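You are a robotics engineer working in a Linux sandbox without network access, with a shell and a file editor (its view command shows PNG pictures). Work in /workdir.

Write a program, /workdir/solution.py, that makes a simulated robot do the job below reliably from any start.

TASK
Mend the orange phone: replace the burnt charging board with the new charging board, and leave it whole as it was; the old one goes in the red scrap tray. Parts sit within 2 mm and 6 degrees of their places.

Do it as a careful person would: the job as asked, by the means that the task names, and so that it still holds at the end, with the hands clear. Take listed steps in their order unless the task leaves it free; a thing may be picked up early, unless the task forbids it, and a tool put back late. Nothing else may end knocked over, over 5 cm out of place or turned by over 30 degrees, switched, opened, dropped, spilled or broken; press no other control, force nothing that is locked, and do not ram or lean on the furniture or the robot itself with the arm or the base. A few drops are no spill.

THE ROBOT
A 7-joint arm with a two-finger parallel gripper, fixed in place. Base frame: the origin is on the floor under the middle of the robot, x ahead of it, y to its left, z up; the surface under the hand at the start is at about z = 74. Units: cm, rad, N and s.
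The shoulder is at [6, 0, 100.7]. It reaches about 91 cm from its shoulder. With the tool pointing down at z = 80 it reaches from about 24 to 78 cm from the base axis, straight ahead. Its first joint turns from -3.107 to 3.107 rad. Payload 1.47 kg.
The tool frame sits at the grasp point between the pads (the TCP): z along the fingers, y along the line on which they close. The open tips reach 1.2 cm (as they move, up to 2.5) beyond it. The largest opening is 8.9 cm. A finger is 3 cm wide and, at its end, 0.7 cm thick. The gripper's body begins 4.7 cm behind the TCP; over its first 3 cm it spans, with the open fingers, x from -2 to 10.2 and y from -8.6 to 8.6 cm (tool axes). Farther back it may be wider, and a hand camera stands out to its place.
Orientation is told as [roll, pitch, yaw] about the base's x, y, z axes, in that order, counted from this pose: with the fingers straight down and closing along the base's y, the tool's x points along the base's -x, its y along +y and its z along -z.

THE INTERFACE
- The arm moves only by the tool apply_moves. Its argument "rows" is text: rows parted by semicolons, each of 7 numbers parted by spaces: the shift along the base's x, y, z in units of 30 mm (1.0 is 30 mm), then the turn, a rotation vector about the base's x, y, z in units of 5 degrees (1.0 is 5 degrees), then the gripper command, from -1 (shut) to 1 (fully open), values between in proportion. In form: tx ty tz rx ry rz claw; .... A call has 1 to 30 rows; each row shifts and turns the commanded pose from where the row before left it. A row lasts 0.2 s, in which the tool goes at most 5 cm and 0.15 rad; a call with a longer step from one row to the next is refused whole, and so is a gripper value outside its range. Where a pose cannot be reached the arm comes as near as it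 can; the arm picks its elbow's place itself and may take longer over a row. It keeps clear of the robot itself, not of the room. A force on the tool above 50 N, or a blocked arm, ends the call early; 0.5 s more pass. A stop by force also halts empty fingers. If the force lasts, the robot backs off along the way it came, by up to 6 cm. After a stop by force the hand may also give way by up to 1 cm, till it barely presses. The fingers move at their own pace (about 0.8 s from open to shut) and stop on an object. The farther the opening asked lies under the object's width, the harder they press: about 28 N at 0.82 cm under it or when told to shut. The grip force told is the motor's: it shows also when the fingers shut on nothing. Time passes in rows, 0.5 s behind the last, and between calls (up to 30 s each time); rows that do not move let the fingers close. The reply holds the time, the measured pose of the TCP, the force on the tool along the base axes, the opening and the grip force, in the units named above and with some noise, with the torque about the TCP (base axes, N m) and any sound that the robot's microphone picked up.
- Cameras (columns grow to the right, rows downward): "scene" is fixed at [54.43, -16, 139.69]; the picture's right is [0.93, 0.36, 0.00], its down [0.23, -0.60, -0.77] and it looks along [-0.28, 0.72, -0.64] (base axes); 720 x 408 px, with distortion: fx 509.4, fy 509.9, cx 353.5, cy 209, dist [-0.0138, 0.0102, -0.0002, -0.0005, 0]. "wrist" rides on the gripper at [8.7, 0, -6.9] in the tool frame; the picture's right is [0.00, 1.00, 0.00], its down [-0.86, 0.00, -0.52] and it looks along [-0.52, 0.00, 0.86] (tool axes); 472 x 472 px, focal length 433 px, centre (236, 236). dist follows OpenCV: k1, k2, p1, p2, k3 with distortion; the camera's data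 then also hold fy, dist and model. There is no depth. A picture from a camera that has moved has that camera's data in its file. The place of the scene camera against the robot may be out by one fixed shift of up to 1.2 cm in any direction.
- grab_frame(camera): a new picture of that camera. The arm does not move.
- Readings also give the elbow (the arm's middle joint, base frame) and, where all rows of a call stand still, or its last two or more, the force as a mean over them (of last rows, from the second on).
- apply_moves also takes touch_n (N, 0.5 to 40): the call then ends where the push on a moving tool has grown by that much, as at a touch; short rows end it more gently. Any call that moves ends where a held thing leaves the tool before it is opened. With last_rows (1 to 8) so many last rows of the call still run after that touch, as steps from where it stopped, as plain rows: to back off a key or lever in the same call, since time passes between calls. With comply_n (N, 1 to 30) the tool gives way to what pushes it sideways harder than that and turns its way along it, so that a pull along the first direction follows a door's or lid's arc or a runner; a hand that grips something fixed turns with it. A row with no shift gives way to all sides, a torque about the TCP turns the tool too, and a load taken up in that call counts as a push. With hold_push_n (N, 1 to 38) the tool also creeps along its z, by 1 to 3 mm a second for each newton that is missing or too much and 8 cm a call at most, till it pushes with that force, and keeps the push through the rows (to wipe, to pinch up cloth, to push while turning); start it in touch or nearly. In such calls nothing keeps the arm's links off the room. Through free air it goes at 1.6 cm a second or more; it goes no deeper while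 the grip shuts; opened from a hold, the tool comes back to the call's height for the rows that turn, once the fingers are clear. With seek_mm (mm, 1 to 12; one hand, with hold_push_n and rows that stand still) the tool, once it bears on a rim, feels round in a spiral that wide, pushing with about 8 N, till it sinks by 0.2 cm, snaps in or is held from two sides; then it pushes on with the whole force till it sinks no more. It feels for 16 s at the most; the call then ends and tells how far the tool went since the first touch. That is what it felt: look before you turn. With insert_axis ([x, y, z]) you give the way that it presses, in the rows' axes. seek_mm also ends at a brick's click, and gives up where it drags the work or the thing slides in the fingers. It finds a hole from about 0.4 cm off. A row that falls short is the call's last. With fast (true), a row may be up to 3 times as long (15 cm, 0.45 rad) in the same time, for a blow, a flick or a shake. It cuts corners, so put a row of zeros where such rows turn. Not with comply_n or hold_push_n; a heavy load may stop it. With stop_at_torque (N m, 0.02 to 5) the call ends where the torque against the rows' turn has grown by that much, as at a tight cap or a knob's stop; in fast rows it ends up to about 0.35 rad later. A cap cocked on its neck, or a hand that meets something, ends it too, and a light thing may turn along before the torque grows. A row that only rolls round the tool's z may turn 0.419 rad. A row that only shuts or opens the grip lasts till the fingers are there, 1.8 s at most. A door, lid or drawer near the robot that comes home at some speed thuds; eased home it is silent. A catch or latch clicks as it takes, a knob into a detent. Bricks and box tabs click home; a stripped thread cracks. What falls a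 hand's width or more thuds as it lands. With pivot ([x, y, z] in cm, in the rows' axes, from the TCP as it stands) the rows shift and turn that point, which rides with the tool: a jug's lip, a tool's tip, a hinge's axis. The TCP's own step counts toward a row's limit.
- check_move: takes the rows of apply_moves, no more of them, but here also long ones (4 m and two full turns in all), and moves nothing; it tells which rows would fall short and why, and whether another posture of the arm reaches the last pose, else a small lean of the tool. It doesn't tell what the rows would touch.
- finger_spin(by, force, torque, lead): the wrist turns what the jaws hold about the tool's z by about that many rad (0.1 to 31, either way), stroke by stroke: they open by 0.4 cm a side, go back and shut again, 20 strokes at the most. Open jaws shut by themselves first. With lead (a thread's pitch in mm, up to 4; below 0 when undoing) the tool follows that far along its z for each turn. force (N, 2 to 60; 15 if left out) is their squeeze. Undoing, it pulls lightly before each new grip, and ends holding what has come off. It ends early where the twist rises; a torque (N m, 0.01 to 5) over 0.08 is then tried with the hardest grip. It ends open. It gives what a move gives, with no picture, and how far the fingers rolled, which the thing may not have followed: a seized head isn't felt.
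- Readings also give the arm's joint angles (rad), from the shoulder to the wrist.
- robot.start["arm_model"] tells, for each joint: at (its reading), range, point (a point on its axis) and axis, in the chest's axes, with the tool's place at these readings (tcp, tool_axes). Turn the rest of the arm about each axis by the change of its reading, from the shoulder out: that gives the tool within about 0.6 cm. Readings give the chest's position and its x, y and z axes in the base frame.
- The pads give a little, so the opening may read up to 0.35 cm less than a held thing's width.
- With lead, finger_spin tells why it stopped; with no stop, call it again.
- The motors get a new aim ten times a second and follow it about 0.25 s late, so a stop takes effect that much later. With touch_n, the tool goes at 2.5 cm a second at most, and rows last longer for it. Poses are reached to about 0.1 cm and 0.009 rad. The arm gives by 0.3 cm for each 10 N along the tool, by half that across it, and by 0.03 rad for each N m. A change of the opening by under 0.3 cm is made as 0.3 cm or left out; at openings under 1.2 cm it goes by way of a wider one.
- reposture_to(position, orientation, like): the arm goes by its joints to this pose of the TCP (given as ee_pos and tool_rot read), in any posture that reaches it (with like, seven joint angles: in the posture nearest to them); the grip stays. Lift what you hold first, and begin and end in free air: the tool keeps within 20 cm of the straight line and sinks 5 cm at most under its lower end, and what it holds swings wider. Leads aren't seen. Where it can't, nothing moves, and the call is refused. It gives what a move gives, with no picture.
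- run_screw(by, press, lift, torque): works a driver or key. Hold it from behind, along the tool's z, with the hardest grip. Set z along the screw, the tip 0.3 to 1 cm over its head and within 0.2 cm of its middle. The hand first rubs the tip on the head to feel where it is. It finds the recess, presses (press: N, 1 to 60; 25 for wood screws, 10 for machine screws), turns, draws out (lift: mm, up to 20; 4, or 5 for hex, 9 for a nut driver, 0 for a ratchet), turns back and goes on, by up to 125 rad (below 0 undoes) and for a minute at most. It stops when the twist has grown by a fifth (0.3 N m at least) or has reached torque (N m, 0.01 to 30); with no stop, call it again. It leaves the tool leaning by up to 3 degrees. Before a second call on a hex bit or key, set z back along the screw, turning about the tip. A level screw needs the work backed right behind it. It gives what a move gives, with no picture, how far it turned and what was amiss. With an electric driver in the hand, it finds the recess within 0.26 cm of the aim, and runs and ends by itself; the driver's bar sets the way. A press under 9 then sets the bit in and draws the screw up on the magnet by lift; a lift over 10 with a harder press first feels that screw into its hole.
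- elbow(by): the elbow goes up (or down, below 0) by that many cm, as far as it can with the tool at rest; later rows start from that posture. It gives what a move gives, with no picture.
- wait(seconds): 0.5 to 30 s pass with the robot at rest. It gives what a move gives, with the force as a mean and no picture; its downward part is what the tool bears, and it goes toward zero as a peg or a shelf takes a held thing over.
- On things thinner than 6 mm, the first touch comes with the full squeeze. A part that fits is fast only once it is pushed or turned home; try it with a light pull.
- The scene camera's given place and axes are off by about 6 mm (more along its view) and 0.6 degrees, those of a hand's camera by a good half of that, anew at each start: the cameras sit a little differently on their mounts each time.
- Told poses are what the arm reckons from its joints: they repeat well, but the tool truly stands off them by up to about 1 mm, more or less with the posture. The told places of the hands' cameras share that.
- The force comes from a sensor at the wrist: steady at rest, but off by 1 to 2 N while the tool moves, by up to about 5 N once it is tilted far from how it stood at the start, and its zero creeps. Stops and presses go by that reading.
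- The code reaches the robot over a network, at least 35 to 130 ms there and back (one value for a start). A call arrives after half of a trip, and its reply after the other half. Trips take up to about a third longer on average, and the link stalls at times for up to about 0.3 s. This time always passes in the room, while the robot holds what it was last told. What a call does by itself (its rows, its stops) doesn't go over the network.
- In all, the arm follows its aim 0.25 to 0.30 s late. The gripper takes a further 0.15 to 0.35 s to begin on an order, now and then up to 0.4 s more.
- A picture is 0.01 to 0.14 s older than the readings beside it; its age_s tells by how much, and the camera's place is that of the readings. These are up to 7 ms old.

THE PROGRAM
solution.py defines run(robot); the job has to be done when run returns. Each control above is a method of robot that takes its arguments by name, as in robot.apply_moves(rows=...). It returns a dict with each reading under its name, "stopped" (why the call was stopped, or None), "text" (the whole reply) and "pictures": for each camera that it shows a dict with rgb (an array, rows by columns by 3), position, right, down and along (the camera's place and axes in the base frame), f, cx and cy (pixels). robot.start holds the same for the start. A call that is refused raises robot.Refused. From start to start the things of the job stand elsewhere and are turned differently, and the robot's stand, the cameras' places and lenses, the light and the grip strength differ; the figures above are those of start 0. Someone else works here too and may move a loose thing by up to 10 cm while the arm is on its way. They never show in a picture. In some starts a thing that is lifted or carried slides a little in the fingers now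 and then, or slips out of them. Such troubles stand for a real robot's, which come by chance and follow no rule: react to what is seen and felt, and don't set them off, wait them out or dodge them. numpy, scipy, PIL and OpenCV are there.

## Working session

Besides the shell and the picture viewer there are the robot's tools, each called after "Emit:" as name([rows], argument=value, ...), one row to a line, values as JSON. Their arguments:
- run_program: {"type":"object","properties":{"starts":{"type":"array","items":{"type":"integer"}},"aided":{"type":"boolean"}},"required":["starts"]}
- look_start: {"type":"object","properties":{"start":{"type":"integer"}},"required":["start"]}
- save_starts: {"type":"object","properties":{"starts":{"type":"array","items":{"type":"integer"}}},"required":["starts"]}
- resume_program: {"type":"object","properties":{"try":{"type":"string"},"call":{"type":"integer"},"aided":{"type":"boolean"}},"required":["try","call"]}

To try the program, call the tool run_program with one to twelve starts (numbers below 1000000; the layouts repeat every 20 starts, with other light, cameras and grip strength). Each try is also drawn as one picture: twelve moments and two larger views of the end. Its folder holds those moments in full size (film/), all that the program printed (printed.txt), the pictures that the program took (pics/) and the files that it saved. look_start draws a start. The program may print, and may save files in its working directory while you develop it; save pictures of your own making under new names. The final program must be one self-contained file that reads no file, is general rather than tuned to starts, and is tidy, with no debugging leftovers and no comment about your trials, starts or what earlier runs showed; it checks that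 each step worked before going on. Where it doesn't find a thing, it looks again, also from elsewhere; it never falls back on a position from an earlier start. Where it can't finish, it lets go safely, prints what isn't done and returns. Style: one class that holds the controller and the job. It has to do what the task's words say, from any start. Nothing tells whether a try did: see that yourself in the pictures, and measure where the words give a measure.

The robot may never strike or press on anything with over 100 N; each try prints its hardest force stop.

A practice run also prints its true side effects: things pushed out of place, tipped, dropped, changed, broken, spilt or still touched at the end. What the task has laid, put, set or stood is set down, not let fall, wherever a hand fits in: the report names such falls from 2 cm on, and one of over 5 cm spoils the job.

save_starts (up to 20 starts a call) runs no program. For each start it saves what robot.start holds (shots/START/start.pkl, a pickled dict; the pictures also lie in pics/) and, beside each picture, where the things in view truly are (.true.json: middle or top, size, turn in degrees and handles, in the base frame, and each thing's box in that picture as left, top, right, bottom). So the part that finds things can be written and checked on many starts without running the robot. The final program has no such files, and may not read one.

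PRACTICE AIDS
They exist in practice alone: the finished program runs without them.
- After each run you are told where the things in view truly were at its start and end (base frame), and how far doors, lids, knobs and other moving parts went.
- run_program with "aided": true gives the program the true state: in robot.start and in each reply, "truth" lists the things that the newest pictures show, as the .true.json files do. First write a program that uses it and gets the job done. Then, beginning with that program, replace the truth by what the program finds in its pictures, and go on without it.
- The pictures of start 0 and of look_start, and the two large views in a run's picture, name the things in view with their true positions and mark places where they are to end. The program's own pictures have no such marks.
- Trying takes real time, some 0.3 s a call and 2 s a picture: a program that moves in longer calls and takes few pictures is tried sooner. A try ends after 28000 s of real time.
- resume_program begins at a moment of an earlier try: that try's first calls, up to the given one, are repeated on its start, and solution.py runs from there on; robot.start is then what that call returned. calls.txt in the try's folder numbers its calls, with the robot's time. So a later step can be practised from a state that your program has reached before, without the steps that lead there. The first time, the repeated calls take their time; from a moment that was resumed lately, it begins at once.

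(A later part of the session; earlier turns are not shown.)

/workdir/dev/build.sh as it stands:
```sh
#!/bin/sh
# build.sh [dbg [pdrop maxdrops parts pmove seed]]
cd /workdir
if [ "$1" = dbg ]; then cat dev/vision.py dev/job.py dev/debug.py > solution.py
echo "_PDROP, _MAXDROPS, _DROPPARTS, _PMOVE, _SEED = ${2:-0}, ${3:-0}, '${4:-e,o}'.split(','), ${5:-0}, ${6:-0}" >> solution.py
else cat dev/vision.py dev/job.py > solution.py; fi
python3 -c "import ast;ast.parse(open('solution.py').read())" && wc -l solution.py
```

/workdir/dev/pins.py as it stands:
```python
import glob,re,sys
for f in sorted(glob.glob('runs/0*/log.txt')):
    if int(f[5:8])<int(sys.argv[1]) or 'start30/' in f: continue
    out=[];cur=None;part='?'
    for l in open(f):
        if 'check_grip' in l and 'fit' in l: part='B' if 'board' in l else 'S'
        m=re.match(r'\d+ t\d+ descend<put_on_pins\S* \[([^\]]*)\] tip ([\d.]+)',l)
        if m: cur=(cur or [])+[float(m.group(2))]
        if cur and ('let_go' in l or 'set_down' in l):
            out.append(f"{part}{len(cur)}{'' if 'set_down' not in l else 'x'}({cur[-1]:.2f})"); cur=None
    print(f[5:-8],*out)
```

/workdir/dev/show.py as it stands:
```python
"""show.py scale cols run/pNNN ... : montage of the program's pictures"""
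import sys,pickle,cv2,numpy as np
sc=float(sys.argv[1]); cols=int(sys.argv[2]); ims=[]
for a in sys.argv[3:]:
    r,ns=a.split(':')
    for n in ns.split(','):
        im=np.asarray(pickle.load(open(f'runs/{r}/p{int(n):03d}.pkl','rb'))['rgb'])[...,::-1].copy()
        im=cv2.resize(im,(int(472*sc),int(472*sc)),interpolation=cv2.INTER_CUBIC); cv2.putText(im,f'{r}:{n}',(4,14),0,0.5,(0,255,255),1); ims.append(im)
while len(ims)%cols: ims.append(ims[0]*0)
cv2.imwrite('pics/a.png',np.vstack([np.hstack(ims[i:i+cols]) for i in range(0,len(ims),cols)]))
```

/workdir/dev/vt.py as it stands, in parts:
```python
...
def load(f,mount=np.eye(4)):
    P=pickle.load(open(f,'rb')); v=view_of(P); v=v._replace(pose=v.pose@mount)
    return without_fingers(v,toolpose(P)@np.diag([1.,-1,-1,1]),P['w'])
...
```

View /workdir/pics/a.png

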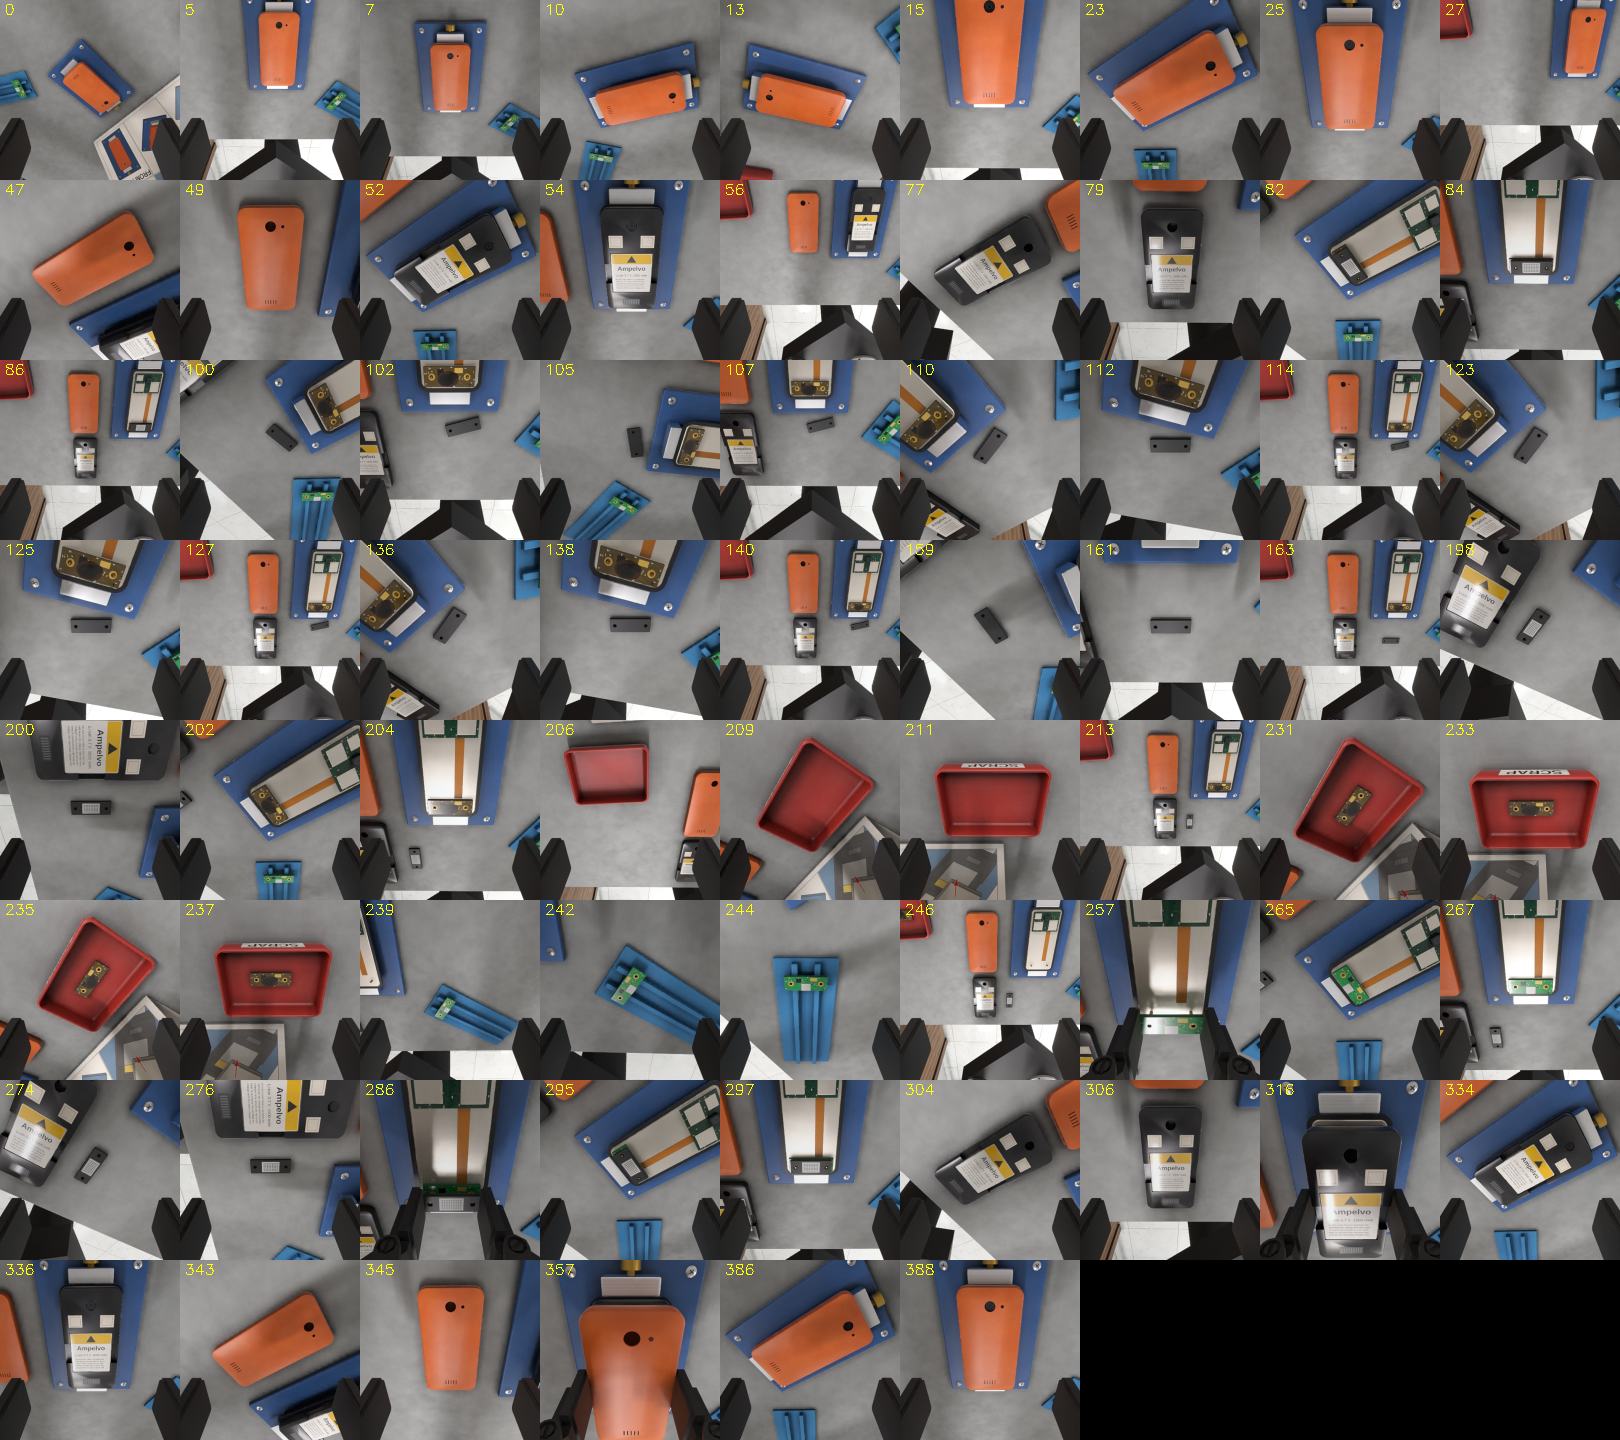

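```bash
cd /workdir && dev/build.sh dbg 0.4 3 e,o 0.1 2
```

```text
1151 solution.py
```

Emit:
run_program(starts=[205,206,207,208,209,211,212,213,214,215,216,217], aided=true)

```text
start 205: the program ran to its end; ended at 916 s after 566 calls; force stops 0; side effects: none; picture: runs/034_start205/film.png
truly, at the start (base frame, cm): new charging board middle [46.3, 22.3, 75.3], turned 43.0 degrees; orange back cover middle [41.0, 32.5, 77.1], turned -45.0 degrees; mend scrap top [25.1, 54.8, 74.4], turned -42.0 degrees; red scrap tray middle [25.1, 54.8, 75.2], turned -42.0 degrees
truly, at the end (base frame, cm): inner frame middle [41.0, 32.5, 77.0], turned -45.0 degrees; orange back cover middle [41.0, 32.5, 77.1], turned -45.0 degrees; burnt charging board middle [25.2, 55.0, 74.6], turned 138.0 degrees; mend scrap top [25.1, 54.8, 74.4], turned -42.0 degrees; phone leaflet middle [60.3, 44.1, 87.3], turned -36.0 degrees; ribbed parts rest middle [50.4, 18.0, 74.5], turned -47.0 degrees; red scrap tray middle [25.1, 54.8, 75.2], turned -42.0 degrees
29 INJECT back cover [-0.5  4.6] | 44 TILTED back cover 35 [-0.1  3.6  1.9] | 44 PUSH back cover 0 | 53 MOVED orange back cover ([38.1, 35.2, 76.4], -40.0, 35) -> ([37.7, 34.9, 76.4], -38.0, 36) | 63 TILTED back cover 36 [-0.7  3.7  1.9] | 63 PUSH back cover 1 | 71 MOVED orange back cover ([37.7, 34.9, 76.4], -38.0, 36) -> ([34.8, 36.4, 75.1], -38.0, 8) | 81 TILTED back cover 8 [-1.6  7.   0.5] | 86 GRASP back cover turn 0 shift 0.0 lean 8 BLOCKED | 93 TILTED back cover 8 [-1.7  7.1  0.5] | 98 GRASP back cover turn 0 shift 3.6 lean 8 BLOCKED | 105 TILTED back cover 8 [-1.6  7.   0.5] | 112 GRASP back cover turn 0 shift -3.6 lean 8 BLOCKED | 119 TILTED back cover 8 [-1.6  7.   0.5] | 119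 PUSH back cover 0 | 127 MOVED orange back cover ([34.8, 36.4, 75.1], -38.0, 8) -> ([31.6, 32.2, 74.9], -31.0, 8) | 137 TILTED back cover 8 [-6.9  6.3  0.4] | 142 GRASP back cover turn 0 shift 0.0 lean 8 BLOCKED | 149 TILTED back cover 8 [-6.8  6.3  0.4] | 157 GRASP back cover turn 0 shift 3.6 lean 8 ok | 160 INJECT back cover [-10.3   8.2] | 176 TILTED back cover 7 [-7.6  6.1  0.5] | 181 GRASP back cover turn -0 shift 0.0 lean 7 BLOCKED | 188 TILTED back cover 7 [-7.6  6.1  0.4] | 197 GRASP back cover turn -0 shift 3.6 lean 7 ok | 226 STOP travel<set_down<lay_aside<flip inner frame [38.98, 15.93, 80.82] row 9 SLIP th | 240 TILTED inner frame 7 [-9.9 -7.6  0.7] | 252 GRASP inner frame turn -0 shift 0.0 lean 2 ok | 309 INJECT burnt [-0.3 13. ] | 316 BACK burnt [-0.9 12.1  0.7] | 316 MISLOCATED burnt [-0.18  0.3   0.7 ] | 329 GRASP burnt turn 90 shift -0.0 lean 4 ok | 344 GRASP burnt turn 0 shift 0.0 lean 0 BLOCKED | 359 GRASP burnt turn 90 shift -0.0 lean 0 BLOCKED | 377 GRASP burnt turn 0 shift 1.0 lean 0 ok | OK
END bababaIILbububuNLIba tries 21 felt [0.01, 0.02, 0.0, 0.01, -0.01]

start 206: the program ran to its end; ended at 522 s after 342 calls; force stops 0; side effects: none; picture: runs/034_start206/film.png
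truly, at the start (base frame, cm): new charging board middle [44.4, -6.9, 75.3], turned -1.0 degrees; orange back cover middle [47.0, 9.0, 77.1], turned -90.0 degrees; mend scrap top [51.5, 36.0, 74.4], turned -87.0 degrees; red scrap tray middle [51.5, 36.0, 75.2], turned -87.0 degrees; phone leaflet middle [65.1, 1.0, 87.3], turned -91.0 degrees
truly, at the end (base frame, cm): inner frame middle [47.0, 9.0, 77.0], turned -90.0 degrees; orange back cover middle [47.0, 9.0, 77.1], turned -90.0 degrees; burnt charging board middle [51.5, 36.1, 74.6], turned 93.0 degrees; mend scrap top [51.5, 36.0, 74.4], turned -87.0 degrees; phone leaflet middle [65.1, 1.0, 87.3], turned -91.0 degrees; ribbed parts rest middle [44.3, -12.9, 74.5], turned -91.0 degrees; red scrap tray middle [51.5, 36.0, 75.2], turned -87.0 degrees
55 INJECT inner frame [-12.1   9.5] | 70 TILTED inner frame 6 [-10.1   9.2   0.7] | 77 GRASP inner frame turn 0 shift -0.0 lean 3 ok | 104 INJECT loudspeaker [-6.8  0. ] | 119 TILTED loudspeaker 5 [-4.8 -0.   3. ] | 244 INJECT inner frame [-6.  17.9] | FAKEMOVE back cover 6.2 | OK
END baIILLbuNLIIba tries 11 felt [-0.06, 0.03, 0.01, 0.03, 0.01]

start 207: the program ran to its end; ended at 644 s after 393 calls; force stops 0; side effects: none; picture: runs/034_start207/film.png
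truly, at the start (base frame, cm): new charging board middle [43.4, 1.2, 75.3], turned 39.0 degrees; orange back cover middle [47.0, 14.0, 77.1], turned -90.0 degrees; mend scrap top [51.5, 41.0, 74.4], turned -87.0 degrees; ribbed parts rest middle [47.2, -3.5, 74.5], turned -51.0 degrees
truly, at the end (base frame, cm): inner frame middle [47.0, 14.0, 77.0], turned -90.0 degrees; orange back cover middle [47.0, 14.0, 77.1], turned -90.0 degrees; burnt charging board middle [51.6, 41.0, 74.6], turned 93.0 degrees; mend scrap top [51.5, 41.0, 74.4], turned -87.0 degrees; phone leaflet middle [70.5, 11.9, 87.3], turned -94.0 degrees; ribbed parts rest middle [47.2, -3.5, 74.5], turned -51.0 degrees; red scrap tray middle [51.5, 41.0, 75.2], turned -87.0 degrees
FAKEMOVE inner frame 6.5 | 83 INJECT loudspeaker [-6.9  0.3] | 109 INJECT loudspeaker [-6.8 -0. ] | 136 INJECT loudspeaker [-6.7  0. ] | FAKEMOVE scrap tray 5.7 | FAKEMOVE back cover 1.7 | 324 MOVED orange back cover ([44.8, 25.3, 74.5], -90.0, 0) -> ([52.2, 24.5, 74.5], -86.0, 0) | 344 GRASP back cover turn -180 shift 0.0 lean 0 ok | OK
END baILLLLbuNLIbaba tries 13 felt [0.04, 0.03, 0.01, 0.02, 0.0]

start 208: the program ran to its end; ended at 397 s after 254 calls; force stops 0; side effects: none; picture: runs/034_start208/film.png
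truly, at the start (base frame, cm): new charging board middle [46.7, 14.7, 75.3], turned 59.0 degrees; orange back cover middle [41.0, 32.5, 77.1], turned -45.0 degrees; mend scrap top [25.1, 54.8, 74.4], turned -42.0 degrees; red scrap tray middle [25.1, 54.8, 75.2], turned -42.0 degrees; phone leaflet middle [59.9, 44.4, 87.3], turned -51.0 degrees
truly, at the end (base frame, cm): inner frame middle [41.0, 32.5, 77.0], turned -45.0 degrees; orange back cover middle [41.0, 32.5, 77.1], turned -45.0 degrees; burnt charging board middle [25.0, 54.6, 74.6], turned 138.0 degrees; mend scrap top [25.1, 54.8, 74.4], turned -42.0 degrees; phone leaflet middle [59.9, 44.4, 87.3], turned -51.0 degrees; ribbed parts rest middle [51.9, 11.6, 74.5], turned -31.0 degrees; red scrap tray middle [25.1, 54.8, 75.2], turned -42.0 degrees
OK
END baILbuNLIba tries 8 felt [0.01, 0.06, 0.0, 0.03, 0.02]

start 209: the program ran to its end; ended at 571 s after 370 calls; force stops 0; side effects: none; picture: runs/034_start209/film.png
truly, at the start (base frame, cm): new charging board middle [45.2, 37.8, 75.3], turned 64.0 degrees; inner frame middle [33.9, 46.7, 77.0], turned -45.0 degrees; orange back cover middle [33.9, 46.7, 77.1], turned -45.0 degrees; mend scrap top [18.0, 68.9, 74.4], turned -42.0 degrees; ribbed parts rest middle [50.6, 35.2, 74.5], turned -26.0 degrees; phone leaflet middle [46.3, 67.1, 87.3], turned -50.0 degrees
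truly, at the end (base frame, cm): inner frame middle [33.9, 46.7, 77.0], turned -45.0 degrees; orange back cover middle [33.9, 46.7, 77.1], turned -45.0 degrees; burnt charging board middle [18.7, 68.2, 74.6], turned 137.0 degrees; mend scrap top [18.0, 68.9, 74.4], turned -42.0 degrees; phone leaflet middle [46.3, 67.1, 87.3], turned -50.0 degrees; ribbed parts rest middle [50.6, 35.2, 74.5], turned -26.0 degrees; red scrap tray middle [18.0, 68.9, 75.2], turned -42.0 degrees
30 INJECT back cover [-0.5  5.8] | 45 TILTED back cover 26 [-0.6  5.6  1.3] | FAKEMOVE inner frame 5.0 | 138 INJECT burnt [ 0. 14.] | FAKEMOVE scrap tray 1.5 | 149 MISLOCATED scrap tray [ 0.91 -0.72  0.13] | FAKEMOVE loudspeaker 4.9 | 219 MOVED loudspeaker ([26.0, 38.7, 74.2], -45.0, 0) -> ([18.1, 35.3, 74.2], -44.0, 0) | FAKEMOVE inner frame 7.6 | 274 INJECT inner frame [-9.  7.] | FAKEMOVE back cover 9.5 | OK
END babaILbubuNLIIba tries 12 felt [0.08, 0.01, -0.04, -0.01, -0.03]

start 211: the program ran to its end; ended at 845 s after 529 calls; force stops 0; side effects: none; picture: runs/034_start211/film.png
truly, at the start (base frame, cm): new charging board middle [48.0, 24.2, 75.3], turned 61.0 degrees; orange back cover middle [41.0, 32.5, 77.1], turned -45.0 degrees; ribbed parts rest middle [53.3, 21.3, 74.5], turned -29.0 degrees
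truly, at the end (base frame, cm): inner frame middle [41.0, 32.5, 77.0], turned -45.0 degrees; orange back cover middle [41.0, 32.5, 77.1], turned -45.0 degrees; burnt charging board middle [25.1, 54.8, 74.6], turned 138.0 degrees; mend scrap top [25.1, 54.8, 74.4], turned -42.0 degrees; ribbed parts rest middle [53.3, 21.3, 74.5], turned -29.0 degrees; phone leaflet middle [54.9, 53.3, 87.3], turned -47.0 degrees; red scrap tray middle [25.1, 54.8, 75.2], turned -42.0 degrees
53 INJECT inner frame [-6.5  5.3] | 68 TILTED inner frame 28 [-4.5  5.2  1.2] | 73 GRASP inner frame turn -0 shift 0.0 lean 28 BLOCKED | 80 TILTED inner frame 28 [-4.5  5.2  1.2] | 85 GRASP inner frame turn -0 shift 3.5 lean 28 BLOCKED | 92 TILTED inner frame 28 [-4.5  5.2  1.3] | 98 GRASP inner frame turn -0 shift -3.5 lean 28 BLOCKED | 105 TILTED inner frame 28 [-4.5  5.1  1.2] | 105 PUSH inner frame 0 | 115 MOVED inner frame ([34.1, 33.1, 75.7], -43.0, 28) -> ([31.2, 29.5, 75.7], -38.0, 28) | 125 TILTED inner frame 28 [-9.   4.6  1.2] | 132 GRASP inner frame turn -0 shift -0.0 lean 28 BLOCKED | 139 TILTED inner frame 28 [-9.   4.6  1.3] | 145 GRASP inner frame turn -0 shift 3.5 lean 28 BLOCKED | 152 TILTED inner frame 28 [-9.   4.6  1.3] | 159 GRASP inner frame turn -0 shift -3.5 lean 28 BLOCKED | 166 TILTED inner frame 29 [-9.1  4.5  1.3] | 166 PUSH inner frame 3 | 175 MOVED inner frame ([31.2, 29.4, 75.7], -40.0, 29) -> ([32.1, 28.6, 76.1], -42.0, 30) | 185 TILTED inner frame 30 [-9.1  3.4  1.8] | 185 PUSH inner frame 0 | 193 MOVED inner frame ([32.1, 28.6, 76.1], -42.0, 30) -> ([30.9, 29.8, 75.0], -39.0, 6) | 193 MOVED orange back cover ([32.5, 39.6, 74.5], -45.0, 0) -> ([32.1, 40.0, 74.5], -49.0, 0) | 203 TILTED inner frame 6 [-9.1  5.2  0.6] | 210 GRASP inner frame turn -0 shift 0.0 lean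 4 BLOCKED | 217 TILTED inner frame 6 [-9.1  5.2  0.5] | 226 GRASP inner frame turn -0 shift 3.5 lean 4 ok | 230 STOP descend<set_down inner frame [18.91, 29.7, 77.56] row 13 SLIP t | 234 MOVED orange back cover ([32.1, 40.0, 74.5], -49.0, 0) -> ([29.9, 40.5, 74.5], -67.0, 0) | 236 TILTED inner frame 5 [-14.1  12.6   0.5] | 245 GRASP inner frame turn 0 shift 0.0 lean 0 ok | 248 INJECT inner frame [-11.4 -11. ] | FAKEMOVE loudspeaker 5.5 | 373 INJECT loudspeaker [-7.9 -0. ] | FAKEMOVE inner frame 7.3 | FAKEMOVE back cover 3.8 | OK
END baIIILbuNLLIbaba tries 19 felt [0.02, 0.01, -0.02, 0.02, 0.0]

start 212: the program ran to its end; ended at 757 s after 483 calls; force stops 0; side effects: none; picture: runs/034_start212/film.png
truly, at the start (base frame, cm): new charging board middle [40.5, -10.6, 75.3], turned -3.0 degrees; orange back cover middle [47.0, 4.0, 77.1], turned -90.0 degrees; mend scrap top [51.5, 31.0, 74.4], turned -87.0 degrees; red scrap tray middle [51.5, 31.0, 75.2], turned -87.0 degrees; phone leaflet middle [66.9, -3.7, 87.3], turned -86.0 degrees
truly, at the end (base frame, cm): inner frame middle [47.0, 4.0, 77.0], turned -90.0 degrees; orange back cover middle [47.0, 4.0, 77.1], turned -90.0 degrees; burnt charging board middle [51.4, 30.9, 74.6], turned 93.0 degrees; mend scrap top [51.5, 31.0, 74.4], turned -87.0 degrees; phone leaflet middle [66.9, -3.7, 87.3], turned -86.0 degrees; ribbed parts rest middle [40.2, -16.6, 74.5], turned -93.0 degrees; red scrap tray middle [51.5, 31.0, 75.2], turned -87.0 degrees
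78 INJECT loudspeaker [-7.9 -0. ] | 114 GRASP loudspeaker turn 90 shift -0.0 lean 0 BLOCKED | 128 GRASP loudspeaker turn 0 shift 1.0 lean 0 ok | FAKEMOVE loudspeaker 2.1 | 167 INJECT burnt [ 1.6 18.3] | 191 GRASP burnt turn 0 shift -0.0 lean 0 BLOCKED | 206 GRASP burnt turn -90 shift 0.0 lean 0 BLOCKED | 221 GRASP burnt turn 0 shift 1.0 lean 0 BLOCKED | 238 GRASP burnt turn 0 shift -1.0 lean 0 ok | 365 INJECT inner frame [-8.6  6.6] | 380 TILTED inner frame 6 [-10.4   7.7   0.7] | 391 GRASP inner frame turn 0 shift 0.0 lean 1 ok | OK
END baILLbububuNLIIIba tries 18 felt [0.06, -0.02, -0.03, -0.02, -0.01]

start 213: the program ran to its end; ended at 565 s after 357 calls; force stops 0; side effects: none; picture: runs/034_start213/film.png
truly, at the start (base frame, cm): new charging board middle [34.0, 33.0, 75.3], turned 69.0 degrees; orange back cover middle [30.4, 43.1, 77.1], turned -45.0 degrees; mend scrap top [14.5, 65.4, 74.4], turned -42.0 degrees; ribbed parts rest middle [39.7, 30.8, 74.5], turned -21.0 degrees; phone leaflet middle [48.9, 60.0, 87.3], turned -45.0 degrees
truly, at the end (base frame, cm): inner frame middle [30.4, 43.1, 77.0], turned -45.0 degrees; orange back cover middle [30.4, 43.1, 77.1], turned -45.0 degrees; burnt charging board middle [14.7, 65.5, 74.6], turned -42.0 degrees; mend scrap top [14.5, 65.4, 74.4], turned -42.0 degrees; ribbed parts rest middle [39.7, 30.8, 74.5], turned -21.0 degrees; phone leaflet middle [48.9, 60.0, 87.3], turned -45.0 degrees; red scrap tray middle [14.5, 65.4, 75.2], turned -42.0 degrees
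54 INJECT inner frame [-3.8  3. ] | 69 TILTED inner frame 8 [-1.4  1.5  3.2] | 100 INJECT loudspeaker [-6.9  0.2] | FAKEMOVE loudspeaker 2.5 | 169 INJECT burnt [ 2.9 22.7] | 186 BACK burnt [ 3.9 18.6  0. ] | 186 TILTED burnt 180 [ 3.9 18.6  0. ] | 206 BACK burnt [ 4.7 27.   0.5] | 206 TILTED burnt 180 [ 4.7 27.   0.5] | FAKEMOVE loudspeaker 5.7 | OK
END baIILLbubuNLIba tries 11 felt [-0.03, -0.0, 0.0, -0.01, -0.04]

start 214: the program ran to its end; ended at 584 s after 382 calls; force stops 0; side effects: none; picture: runs/034_start214/film.png
truly, at the start (base frame, cm): new charging board middle [43.3, 30.8, 75.3], turned 57.0 degrees; orange back cover middle [33.9, 39.6, 77.1], turned -45.0 degrees; mend scrap top [18.0, 61.9, 74.4], turned -42.0 degrees; red scrap tray middle [18.0, 61.9, 75.2], turned -42.0 degrees
truly, at the end (base frame, cm): inner frame middle [33.9, 39.6, 77.0], turned -45.0 degrees; orange back cover middle [33.9, 39.6, 77.1], turned -45.0 degrees; burnt charging board middle [17.9, 61.7, 74.6], turned 138.0 degrees; mend scrap top [18.0, 61.9, 74.4], turned -42.0 degrees; phone leaflet middle [46.5, 58.2, 87.3], turned -48.0 degrees; ribbed parts rest middle [48.4, 27.6, 74.5], turned -33.0 degrees; red scrap tray middle [18.0, 61.9, 75.2], turned -42.0 degrees
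53 INJECT inner frame [-12.7   9.8] | 68 TILTED inner frame 5 [-11.5   8.8   0.6] | 77 GRASP inner frame turn 0 shift 0.0 lean 2 ok | 102 INJECT loudspeaker [-10.2   0. ] | 137 INJECT burnt [-3.2  4.5] | 152 TILTED burnt 28 [-4.   1.8  3.1] | FAKEMOVE scrap tray 6.7 | 175 GRASP burnt turn 0 shift -0.0 lean 1 ok | 194 GRASP burnt turn 0 shift 0.0 lean 0 BLOCKED | 198 MOVED burnt ([20.7, 37.0, 74.2], -46.0, 0) -> ([18.5, 42.3, 74.2], -46.0, 0) | FAKEMOVE loudspeaker 4.6 | OK
END baIILbububuNLIba tries 12 felt [-0.04, 0.03, 0.03, 0.02, 0.01]

start 215: the program ran to its end; ended at 631 s after 400 calls; force stops 0; side effects: none; picture: runs/034_start215/film.png
truly, at the start (base frame, cm): new charging board middle [46.5, 22.1, 75.3], turned 80.0 degrees; orange back cover middle [37.5, 36.1, 77.1], turned -45.0 degrees; mend scrap top [21.6, 58.3, 74.4], turned -42.0 degrees; ribbed parts rest middle [52.4, 21.0, 74.5], turned -10.0 degrees; phone leaflet middle [51.8, 52.8, 87.3], turned -41.0 degrees
truly, at the end (base frame, cm): inner frame middle [37.5, 36.1, 77.0], turned -45.0 degrees; orange back cover middle [37.5, 36.1, 77.1], turned -45.0 degrees; burnt charging board middle [21.4, 58.3, 74.6], turned 138.0 degrees; mend scrap top [21.6, 58.4, 74.4], turned -42.0 degrees; phone leaflet middle [51.8, 52.8, 87.3], turned -41.0 degrees; ribbed parts rest middle [52.4, 21.0, 74.5], turned -10.0 degrees; red scrap tray middle [21.6, 58.4, 75.2], turned -42.0 degrees
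FAKEMOVE back cover 4.5 | 173 INJECT loudspeaker [-5.7 -0. ] | 227 INJECT inner frame [-6.5  5.2] | 242 TILTED inner frame 7 [-9.2  7.   0.7] | 253 GRASP inner frame turn 0 shift 0.0 lean 1 ok | 272 INJECT inner frame [-4.9  5.1] | 294 GRASP inner frame turn 0 shift 0.0 lean 0 BLOCKED | 308 GRASP inner frame turn 0 shift 3.5 lean 0 ok | FAKEMOVE inner frame 1.3 | OK
END baILbuNLLIIIIIba tries 14 felt [0.03, 0.03, 0.01, 0.02, 0.01]

start 216: the program ran to its end; ended at 300 s after 188 calls; force stops 0; side effects: none; picture: runs/034_start216/film.png
truly, at the start (base frame, cm): new charging board middle [38.3, -9.9, 75.3], turned 0.0 degrees; orange back cover middle [47.0, 4.0, 77.1], turned -90.0 degrees; mend scrap top [51.5, 31.0, 74.4], turned -87.0 degrees; red scrap tray middle [51.5, 31.0, 75.2], turned -87.0 degrees; phone leaflet middle [71.8, 12.9, 87.3], turned -91.0 degrees
truly, at the end (base frame, cm): new charging board middle [38.3, -9.9, 75.3], turned 0.0 degrees; white battery middle [46.2, 4.0, 77.2], turned -90.0 degrees; inner frame middle [47.0, 4.0, 77.0], turned -90.0 degrees; orange back cover middle [41.3, 20.3, 74.5], turned -90.0 degrees; mend scrap top [51.5, 31.0, 74.4], turned -87.0 degrees; ribbed parts rest middle [38.2, -15.9, 74.5], turned -90.0 degrees; phone leaflet middle [71.8, 12.9, 87.3], turned -91.0 degrees
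32 INJECT back cover [-0.6  7.1] | 41 TILTED back cover 36 [-0.   4.6  1.8] | 41 PUSH back cover 0 | 51 MOVED orange back cover ([47.0, 8.9, 76.2], -92.0, 36) -> ([46.2, 8.1, 76.4], -83.0, 36) | 61 TILTED back cover 36 [-0.7  3.8  2. ] | 61 PUSH back cover 0 | 80 TILTED back cover 36 [-0.7  3.8  2. ] | 80 PUSH back cover 1 | 89 MOVED orange back cover ([46.2, 8.1, 76.4], -82.0, 36) -> ([45.4, 10.9, 75.1], -87.0, 10) | 99 TILTED back cover 10 [-1.6  6.8  0.5] | 107 GRASP back cover turn 0 shift -0.0 lean 10 BLOCKED | 114 TILTED back cover 10 [-1.6  6.8  0.5] | 121 GRASP back cover turn 0 shift 3.6 lean 10 BLOCKED | 128 TILTED back cover 10 [-1.6  6.7  0.5] | 133 GRASP back cover turn 0 shift -3.6 lean 10 BLOCKED | 140 TILTED back cover 10 [-1.6  6.7  0.5] | 140 PUSH back cover 0 | FAKEMOVE back cover 8.8 | 149 MOVED orange back cover ([45.4, 10.9, 75.1], -87.0, 10) -> ([36.7, 10.3, 75.0], -82.0, 6) | 159 TILTED back cover 6 [-10.3   6.2   0.5] | PRINT Stopped: there is no room to lay down the inner frame. | PRINT Not done: take out the inner frame, take out the loudspeaker, put the burnt board in the scrap tray, fit the new board, refit the loudspeaker, r
END baba tries 5 felt [-0.03]

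start 217: the program ran to its end; ended at 626 s after 387 calls; force stops 0; side effects: none; picture: runs/034_start217/film.png
truly, at the start (base frame, cm): new charging board middle [50.3, 32.1, 75.3], turned 82.0 degrees; orange back cover middle [41.0, 46.7, 77.1], turned -45.0 degrees; mend scrap top [25.1, 68.9, 74.4], turned -42.0 degrees; red scrap tray middle [25.1, 68.9, 75.2], turned -42.0 degrees
truly, at the end (base frame, cm): white battery middle [22.4, 44.0, 74.6], turned -45.0 degrees; inner frame middle [23.0, 44.5, 74.5], turned -45.0 degrees; orange back cover middle [32.2, 54.0, 74.5], turned -45.0 degrees; burnt charging board middle [24.9, 68.8, 74.6], turned 138.0 degrees; mend scrap top [25.1, 68.9, 74.4], turned -42.0 degrees; ribbed parts rest middle [56.3, 31.2, 74.5], turned -8.0 degrees
162 INJECT loudspeaker [-4.6 -0. ] | 177 TILTED loudspeaker 23 [-5.8  0.   2.8] | 187 GRASP loudspeaker turn 0 shift 0.0 lean 0 ok | 194 TILTED loudspeaker 23 [-5.9  0.   2.8] | 202 GRASP loudspeaker turn -0 shift 0.9 lean 0 ok | 210 TILTED loudspeaker 22 [-5.9  0.   2.8] | 218 GRASP loudspeaker turn -0 shift -0.9 lean 0 ok | 221 INJECT loudspeaker [-10.3   0. ] | 226 MOVED new ([37.7, 43.4, 76.8], -45.0, 0) -> ([33.8, 39.2, 74.5], -52.0, 180) | PRINT Stopped: the loudspeaker can't be found. | PRINT Not done: refit the loudspeaker, refit the inner frame, refit the back cover.
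END baILbuNLL tries 9 felt [-0.01, 0.02]
```

```bash
cd /workdir && sed -n '/EVENT 162 INJECT/,$p' runs/034_start217/log.txt | grep -v "^   fit\|travel<measure\|PIC measure" | cut -c1-170 | head -90; python3 dev/pins.py 34
```

```text
EVENT 162 INJECT loudspeaker [-4.6 -0. ]
163 t265 set_fingers<travel<line_up<put_on_pins<flip [37.75, 43.38, 80.25] tip 77.79 F [-0.4, 0.5, 0.0] w 3.31 ff 0.0 q7 0.1  
164 t266 set_fingers<withdraw<let_go [37.75, 43.38, 80.25] tip 78.01 F [-0.3, 0.6, -0.1] w 5.21 ff 0.0 q7 0.1  
165 t267 withdraw<let_go [37.72, 43.32, 82.03] tip 79.79 F [-0.1, 0.2, 0.1] w 5.21 ff 0.0 q7 0.1  
        TRUE loudspeaker [36.8, 42.5, 77.0] -45.0 23 [76.5, 77.4]
172 t278 travel<sightings<locate<locate [39.08, 44.78, 90.97] tip 89.76 F [-0.5, 0.5, 0.4] w 8.88 ff 0.1 q7 0.1  
173 PIC sightings<locate<locate
   search loudspeaker: [36.65 42.31 76.86] yaw 45.9 tilt 2.6 q 0.75
   search loudspeaker: [41.62 49.29 74.14] yaw 45.7 tilt 21.8 q 0.50
   search loudspeaker: [26.37 45.71 75.14] yaw -133.6 tilt 3.1 q 0.49
   LOCATED loudspeaker rel [-5.83  0.02  2.83] [36.86 42.50 76.82] yaw 45.2 tilt 23.8 err [ 0.01 -0.05 -0.01] dyaw 0.2 true tilt 23
EVENT 177 TILTED loudspeaker 23 [-5.8  0.   2.8]
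178 t288 travel<free_spot [33.81, 53.71, 101.05] tip 99.84 F [-0.8, 0.2, 0.1] w 8.88 ff 0.1 q7 0.3  
179 PIC free_spot
180 t290 travel<straddle<straddle [36.82, 42.47, 82.05] tip 79.81 F [-0.6, 0.8, 0.3] w 5.21 ff 0.1 q7 0.1  
181 t291 descend<straddle<straddle [36.82, 42.49, 81.37] tip 79.13 F [-0.5, 0.7, 0.2] w 5.21 ff 0.1 q7 0.1  
182 t294 descend<straddle<straddle [36.81, 42.51, 80.45] tip 78.21 F [-0.5, 0.4, 0.7] w 5.21 ff 0.2 q7 0.1  
183 t295 descend<straddle<straddle [36.85, 42.52, 80.03] tip 77.79 F [-0.8, 0.5, 0.4] w 5.21 ff 0.0 q7 0.1  
184 t297 descend<straddle<straddle [36.85, 42.5, 79.12] tip 76.88 F [-0.5, 0.6, 0.8] w 5.21 ff 0.0 q7 0.1  
EVENT 187 GRASP loudspeaker turn 0 shift 0.0 lean 0 ok
188 t302 set_fingers [36.85, 42.48, 79.06] tip 76.73 F [-0.5, 0.5, 0.7] w 4.6 ff 27.7 q7 0.1  
189 t303 set_fingers<withdraw [36.86, 42.48, 78.98] tip 76.74 F [-0.6, 0.3, 0.4] w 5.21 ff 0.0 q7 0.1  
190 t304 withdraw [36.8, 42.48, 82.01] tip 79.77 F [-0.2, 0.1, 0.4] w 5.21 ff 0.1 q7 0.1  
        TRUE new charging board [37.8, 43.5, 76.8] -45.0 0 [76.6, 77.0]
   LOCATED loudspeaker rel [-5.88  0.01  2.8 ] [36.82 42.46 76.80] yaw 45.4 tilt 23.3 err [-0.03 -0.09 -0.04] dyaw 0.4 true tilt 23
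EVENT 194 TILTED loudspeaker 23 [-5.9  0.   2.8]
195 t311 travel<free_spot [33.87, 53.74, 100.89] tip 99.68 F [-0.6, 0.4, 0.4] w 8.88 ff 0.0 q7 0.3  
196 PIC free_spot
197 t313 travel<straddle<straddle [36.16, 41.83, 81.99] tip 79.75 F [-0.7, 0.4, 0.7] w 5.21 ff 0.0 q7 0.1  
198 t314 descend<straddle<straddle [36.13, 41.86, 80.83] tip 78.59 F [-0.5, 0.4, 0.6] w 5.21 ff 0.1 q7 0.1  
199 t317 descend<straddle<straddle [36.16, 41.9, 79.99] tip 77.75 F [-0.5, 0.5, 0.6] w 5.21 ff 0.1 q7 0.1  
200 t318 descend<straddle<straddle [36.16, 41.89, 79.54] tip 77.30 F [-0.3, 0.3, 0.3] w 5.21 ff 0.0 q7 0.1  
201 t321 descend<straddle<straddle [36.16, 41.92, 78.81] tip 76.57 F [-0.8, -0.2, 0.7] w 5.21 ff 0.0 q7 0.1  TOUCH
EVENT 202 GRASP loudspeaker turn -0 shift 0.9 lean 0 ok
203 t323 set_fingers [36.2, 41.89, 78.98] tip 76.65 F [1.1, 0.4, 2.2] w 4.6 ff 28.1 q7 0.1  
204 t324 set_fingers<withdraw [36.17, 41.88, 78.87] tip 76.63 F [-0.3, 0.2, 0.3] w 5.21 ff 0.0 q7 0.1  
205 t326 withdraw [36.17, 41.85, 81.97] tip 79.73 F [-0.5, 0.4, 0.2] w 5.21 ff 0.1 q7 0.1  
        TRUE new charging board [37.7, 43.4, 76.8] -45.0 0 [76.6, 77.0]
        TRUE loudspeaker [36.7, 42.4, 76.9] -45.0 22 [76.5, 77.4]
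   LOCATED loudspeaker rel [-5.93  0.02  2.8 ] [36.78 42.43 76.80] yaw 45.3 tilt 22.9 err [ 0.03 -0.02  0.06] dyaw 0.3 true tilt 22
EVENT 210 TILTED loudspeaker 22 [-5.9  0.   2.8]
211 t334 travel<free_spot [33.87, 53.71, 100.94] tip 99.73 F [-0.7, 0.0, 0.1] w 8.88 ff 0.1 q7 0.3  
212 PIC free_spot
213 t336 travel<straddle<straddle [37.44, 43.1, 82.0] tip 79.76 F [-0.3, 0.3, 0.8] w 5.21 ff 0.1 q7 0.1  
214 t339 descend<straddle<straddle [37.46, 43.16, 80.76] tip 78.52 F [-0.5, 0.1, 0.6] w 5.21 ff 0.0 q7 0.1  
216 t341 descend<straddle<straddle [37.43, 43.15, 80.42] tip 78.18 F [-0.4, 0.1, 0.6] w 5.21 ff 0.1 q7 0.1  
217 t344 descend<straddle<straddle [37.4, 43.14, 79.47] tip 77.23 F [-0.3, 0.3, 0.7] w 5.21 ff 0.1 q7 0.1  
EVENT 218 GRASP loudspeaker turn -0 shift -0.9 lean 0 ok
219 t346 set_fingers [37.43, 43.12, 79.58] tip 77.20 F [-0.7, 0.2, 0.6] w 4.2 ff 25.0 q7 0.1  
220 t348 lift<lift [37.43, 43.1, 80.94] tip 78.56 F [-0.7, 0.3, 0.0] w 4.2 ff 24.4 q7 0.1  
221 t350 travel<set_down [33.7, 39.32, 80.93] tip 78.73 F [-0.4, 0.5, 0.5] w 5.44 ff 0.3 q7 0.1  
EVENT 221 INJECT loudspeaker [-10.3   0. ]
222 t351 set_fingers<travel<set_down [33.71, 39.32, 80.93] tip 78.47 F [-0.4, 0.6, 0.5] w 3.24 ff 0.0 q7 0.1  
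223 t352 set_fingers<withdraw<let_go [33.71, 39.32, 80.93] tip 78.69 F [-0.5, 0.6, 0.4] w 5.16 ff 0.0 q7 0.1  
224 t353 withdraw<let_go [33.72, 39.33, 82.03] tip 79.79 F [-0.7, 0.3, -0.1] w 5.16 ff 0.1 q7 0.1  
        TRUE new charging board [33.8, 39.2, 74.5] -52.0 180 [74.3, 74.7]
EVENT 226 MOVED new charging board ([37.7, 43.4, 76.8], -45.0, 0) -> ([33.8, 39.2, 74.5], -52.0, 180)
        TRUE loudspeaker [33.7, 39.1, 74.2] -58.0 0 [74.0, 74.3]
231 t365 travel<sightings<locate<locate [34.46, 40.05, 91.08] tip 89.85 F [-0.7, 0.3, 0.1] w 8.83 ff 0.0 q7 0.2  
232 PIC sightings<locate<locate
   search loudspeaker: [23.55 47.46 74.04] yaw 50.3 tilt 20.1 q 0.56
   search loudspeaker: [26.28 45.59 75.20] yaw 45.3 tilt 3.1 q 0.45
   search loudspeaker: [35.12 42.40 74.39] yaw 45.2 tilt 4.1 q 0.37
   search loudspeaker: [25.62 42.14 76.42] yaw 132.8 tilt 30.3 q 0.47
   search loudspeaker: [35.20 40.41 74.77] yaw -133.8 tilt 6.4 q 0.46
   search loudspeaker: [25.14 46.32 75.12] yaw 133.8 tilt 9.0 q 0.44
251 t394 travel<sightings<locate<locate [32.05, 40.33, 91.02] tip 89.79 F [-0.6, 0.5, 0.4] w 8.83 ff 0.1 q7 -1.1  
252 PIC sightings<locate<locate
   search loudspeaker: [35.62 42.75 76.27] yaw -134.0 tilt 14.1 q 0.41
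   search loudspeaker: [37.18 41.16 76.01] yaw 44.7 tilt 6.1 q 0.38
   search loudspeaker: [36.08 44.21 76.27] yaw 48.0 tilt 22.5 q 0.32
   search loudspeaker: [22.50 41.28 76.77] yaw -53.6 tilt 8.4 q 0.29
259 t410 travel<sightings<locate<locate [34.84, 37.72, 91.11] tip 89.88 F [-0.8, 0.5, 0.4] w 8.83 ff 0.1 q7 1.4  
260 PIC sightings<locate<locate
   search loudspeaker: [26.06 45.32 74.57] yaw -133.5 tilt 13.5 q 0.51
   search loudspeaker: [25.43 42.62 76.70] yaw 43.0 tilt 6.2 q 0.50
   search loudspeaker: [23.86 47.51 74.46] yaw 45.1 tilt 12.6 q 0.48
   search loudspeaker: [25.65 42.34 75.35] yaw -44.5 tilt 22.5 q 0.64
   search loudspeaker: [25.76 43.85 74.16] yaw 130.2 tilt 20.1 q 0.59
   search loudspeaker: [25.11 46.10 75.02] yaw 132.2 tilt 9.8 q 0.40
279 t442 travel<sightings<locate<locate [27.48, 33.09, 91.03] tip 89.80 F [-0.7, 0.6, 0.4] w 8.83 ff 0.1 q7 0.2  
280 PIC sightings<locate<locate
   search loudspeaker: [22.24 41.83 75.09] yaw 41.1 tilt 19.7 q 0.52
   search loudspeaker: [21.83 40.01 75.34] yaw 133.5 tilt 6.7 q 0.33
   search loudspeaker: [22.09 40.62 77.07] yaw 45.4 tilt 5.5 q 0.28
   search loudspeaker: [24.30 41.92 74.11] yaw -45.4 tilt 0.9 q 0.47
   search loudspeaker: [23.42 41.02 74.17] yaw 131.9 tilt 5.8 q 0.34
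   search loudspeaker: [23.32 39.95 76.33] yaw 136.2 tilt 32.9 q 0.34
293 t464 travel<sightings<locate<locate [25.39, 49.37, 91.05] tip 89.82 F [-0.7, 0.6, 0.4] w 8.83 ff 0.0 q7 0.5  
294 PIC sightings<locate<locate
034_start205 B1(76.69) S1(77.03)
034_start206 B1(76.63) S1(76.95)
034_start207 B1(76.74) S1(77.07)
034_start208 B1(76.70) S1(77.05)
034_start209 B1(76.74) S1(77.07)
034_start211 B1(76.73) S1(77.02)
034_start212 B1(76.75) S3(77.03)
034_start213 B1(76.64) S1(76.97)
034_start214 B1(76.67) S1(77.00)
034_start215 B1(76.70) S1(77.06)
034_start216
034_start217 B1(76.68)
```

```bash
cd /workdir && grep -n "PIC" runs/034_start217/log.txt | sed -n '/:17[0-9] /,$p' | head -30 | cut -c1-60 | tr '\n' ';'; tail -12 runs/034_start216/log.txt | cut -c1-150
```

```text
249:171 PIC measure<locate<locate;254:173 PIC sightings<locate<locate;259:175 PIC measure<locate<locate;261:177 PIC measure<locate<locate;268:179 PIC free_spot;279:192 PIC measure<locate<locate;282:194 PIC measure<locate<locate;289:196 PIC free_spot;301:208 PIC measure<locate<locate;305:210 PIC measure<locate<locate;312:212 PIC free_spot;326:226 PIC measure<locate<locate;331:228 PIC measure<locate<locate;336:230 PIC measure<locate<locate;341:232 PIC sightings<locate<locate;349:234 PIC measure<locate<locate;351:236 PIC measure<locate<locate;356:238 PIC measure<locate<locate;361:240 PIC measure<locate<locate;363:242 PIC measure<locate<locate;368:244 PIC measure<locate<locate;373:246 PIC measure<locate<locate;375:248 PIC measure<locate<locate;380:250 PIC measure<locate<locate;385:252 PIC sightings<locate<locate;391:254 PIC measure<locate<locate;393:256 PIC measure<locate<locate;398:258 PIC measure<locate<locate;403:260 PIC sightings<locate<locate;411:262 PIC measure<locate<locate;183 PIC measure<locate<locate
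   fit best_of<recognise<measure<locate<locate inner frame: [46.92 3.85 76.42] yaw -0.7 tilt 0.5 q 0.88 
   fit best_of<recognise<measure<locate<locate inner frame: [47.14 3.90 76.49] yaw 179.1 tilt 5.3 q 0.38 
   fit measure<locate<locate inner frame: [46.95 3.87 76.52] yaw -0.7 tilt 0.0 q 0.85 
   LOCATED inner frame rel [ 0.   -0.06  2.55] [46.95 3.87 76.52] yaw -0.7 tilt 0.0 err [-0.05 -0.13 -0.01] dyaw -0.7 true tilt 0
184 t297 travel<free_spot [47.01, 14.04, 101.01] tip 99.79 F [0.1, 0.4, 0.3] w 8.85 ff 0.1 q7 0.4  
185 PIC free_spot
186 t299 travel<free_spot [46.84, -6.02, 101.0] tip 99.79 F [0.2, -0.1, 0.5] w 8.88 ff 0.0 q7 -0.0  
187 PIC free_spot
EVENT PRINT Stopped: there is no room to lay down the inner frame.
188 t300 stand_clear [46.77, -6.08, 101.92] tip 100.71 F [0.2, 0.2, 0.3] w 8.88 ff 0.0 q7 -0.0  
EVENT PRINT Not done: take out the inner frame, take out the loudspeaker, put the burnt board in the scrap tray, fit the new board, refit the loudspea
```

```bash
cd /workdir && python3 - <<'EOF'
import pickle,cv2,numpy as np
ims=[]
for n in (175,177,208,210,226,228):
    im=np.asarray(pickle.load(open(f'runs/034_start217/p{n:03d}.pkl','rb'))['rgb'])[110:330,126:346,::-1].copy()
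    im=cv2.resize(im,None,fx=2.4,fy=2.4,interpolation=cv2.INTER_CUBIC); cv2.putText(im,str(n),(4,20),0,0.7,(0,255,255),2); ims.append(im)
cv2.imwrite('pics/a.png',np.vstack([np.hstack(ims[:3]),np.hstack(ims[3:])]))
EOF
cp pics/a.png pics/b.png; python3 dev/show.py 1.5 2 034_start216:185,187
```

```text
(no output)
```

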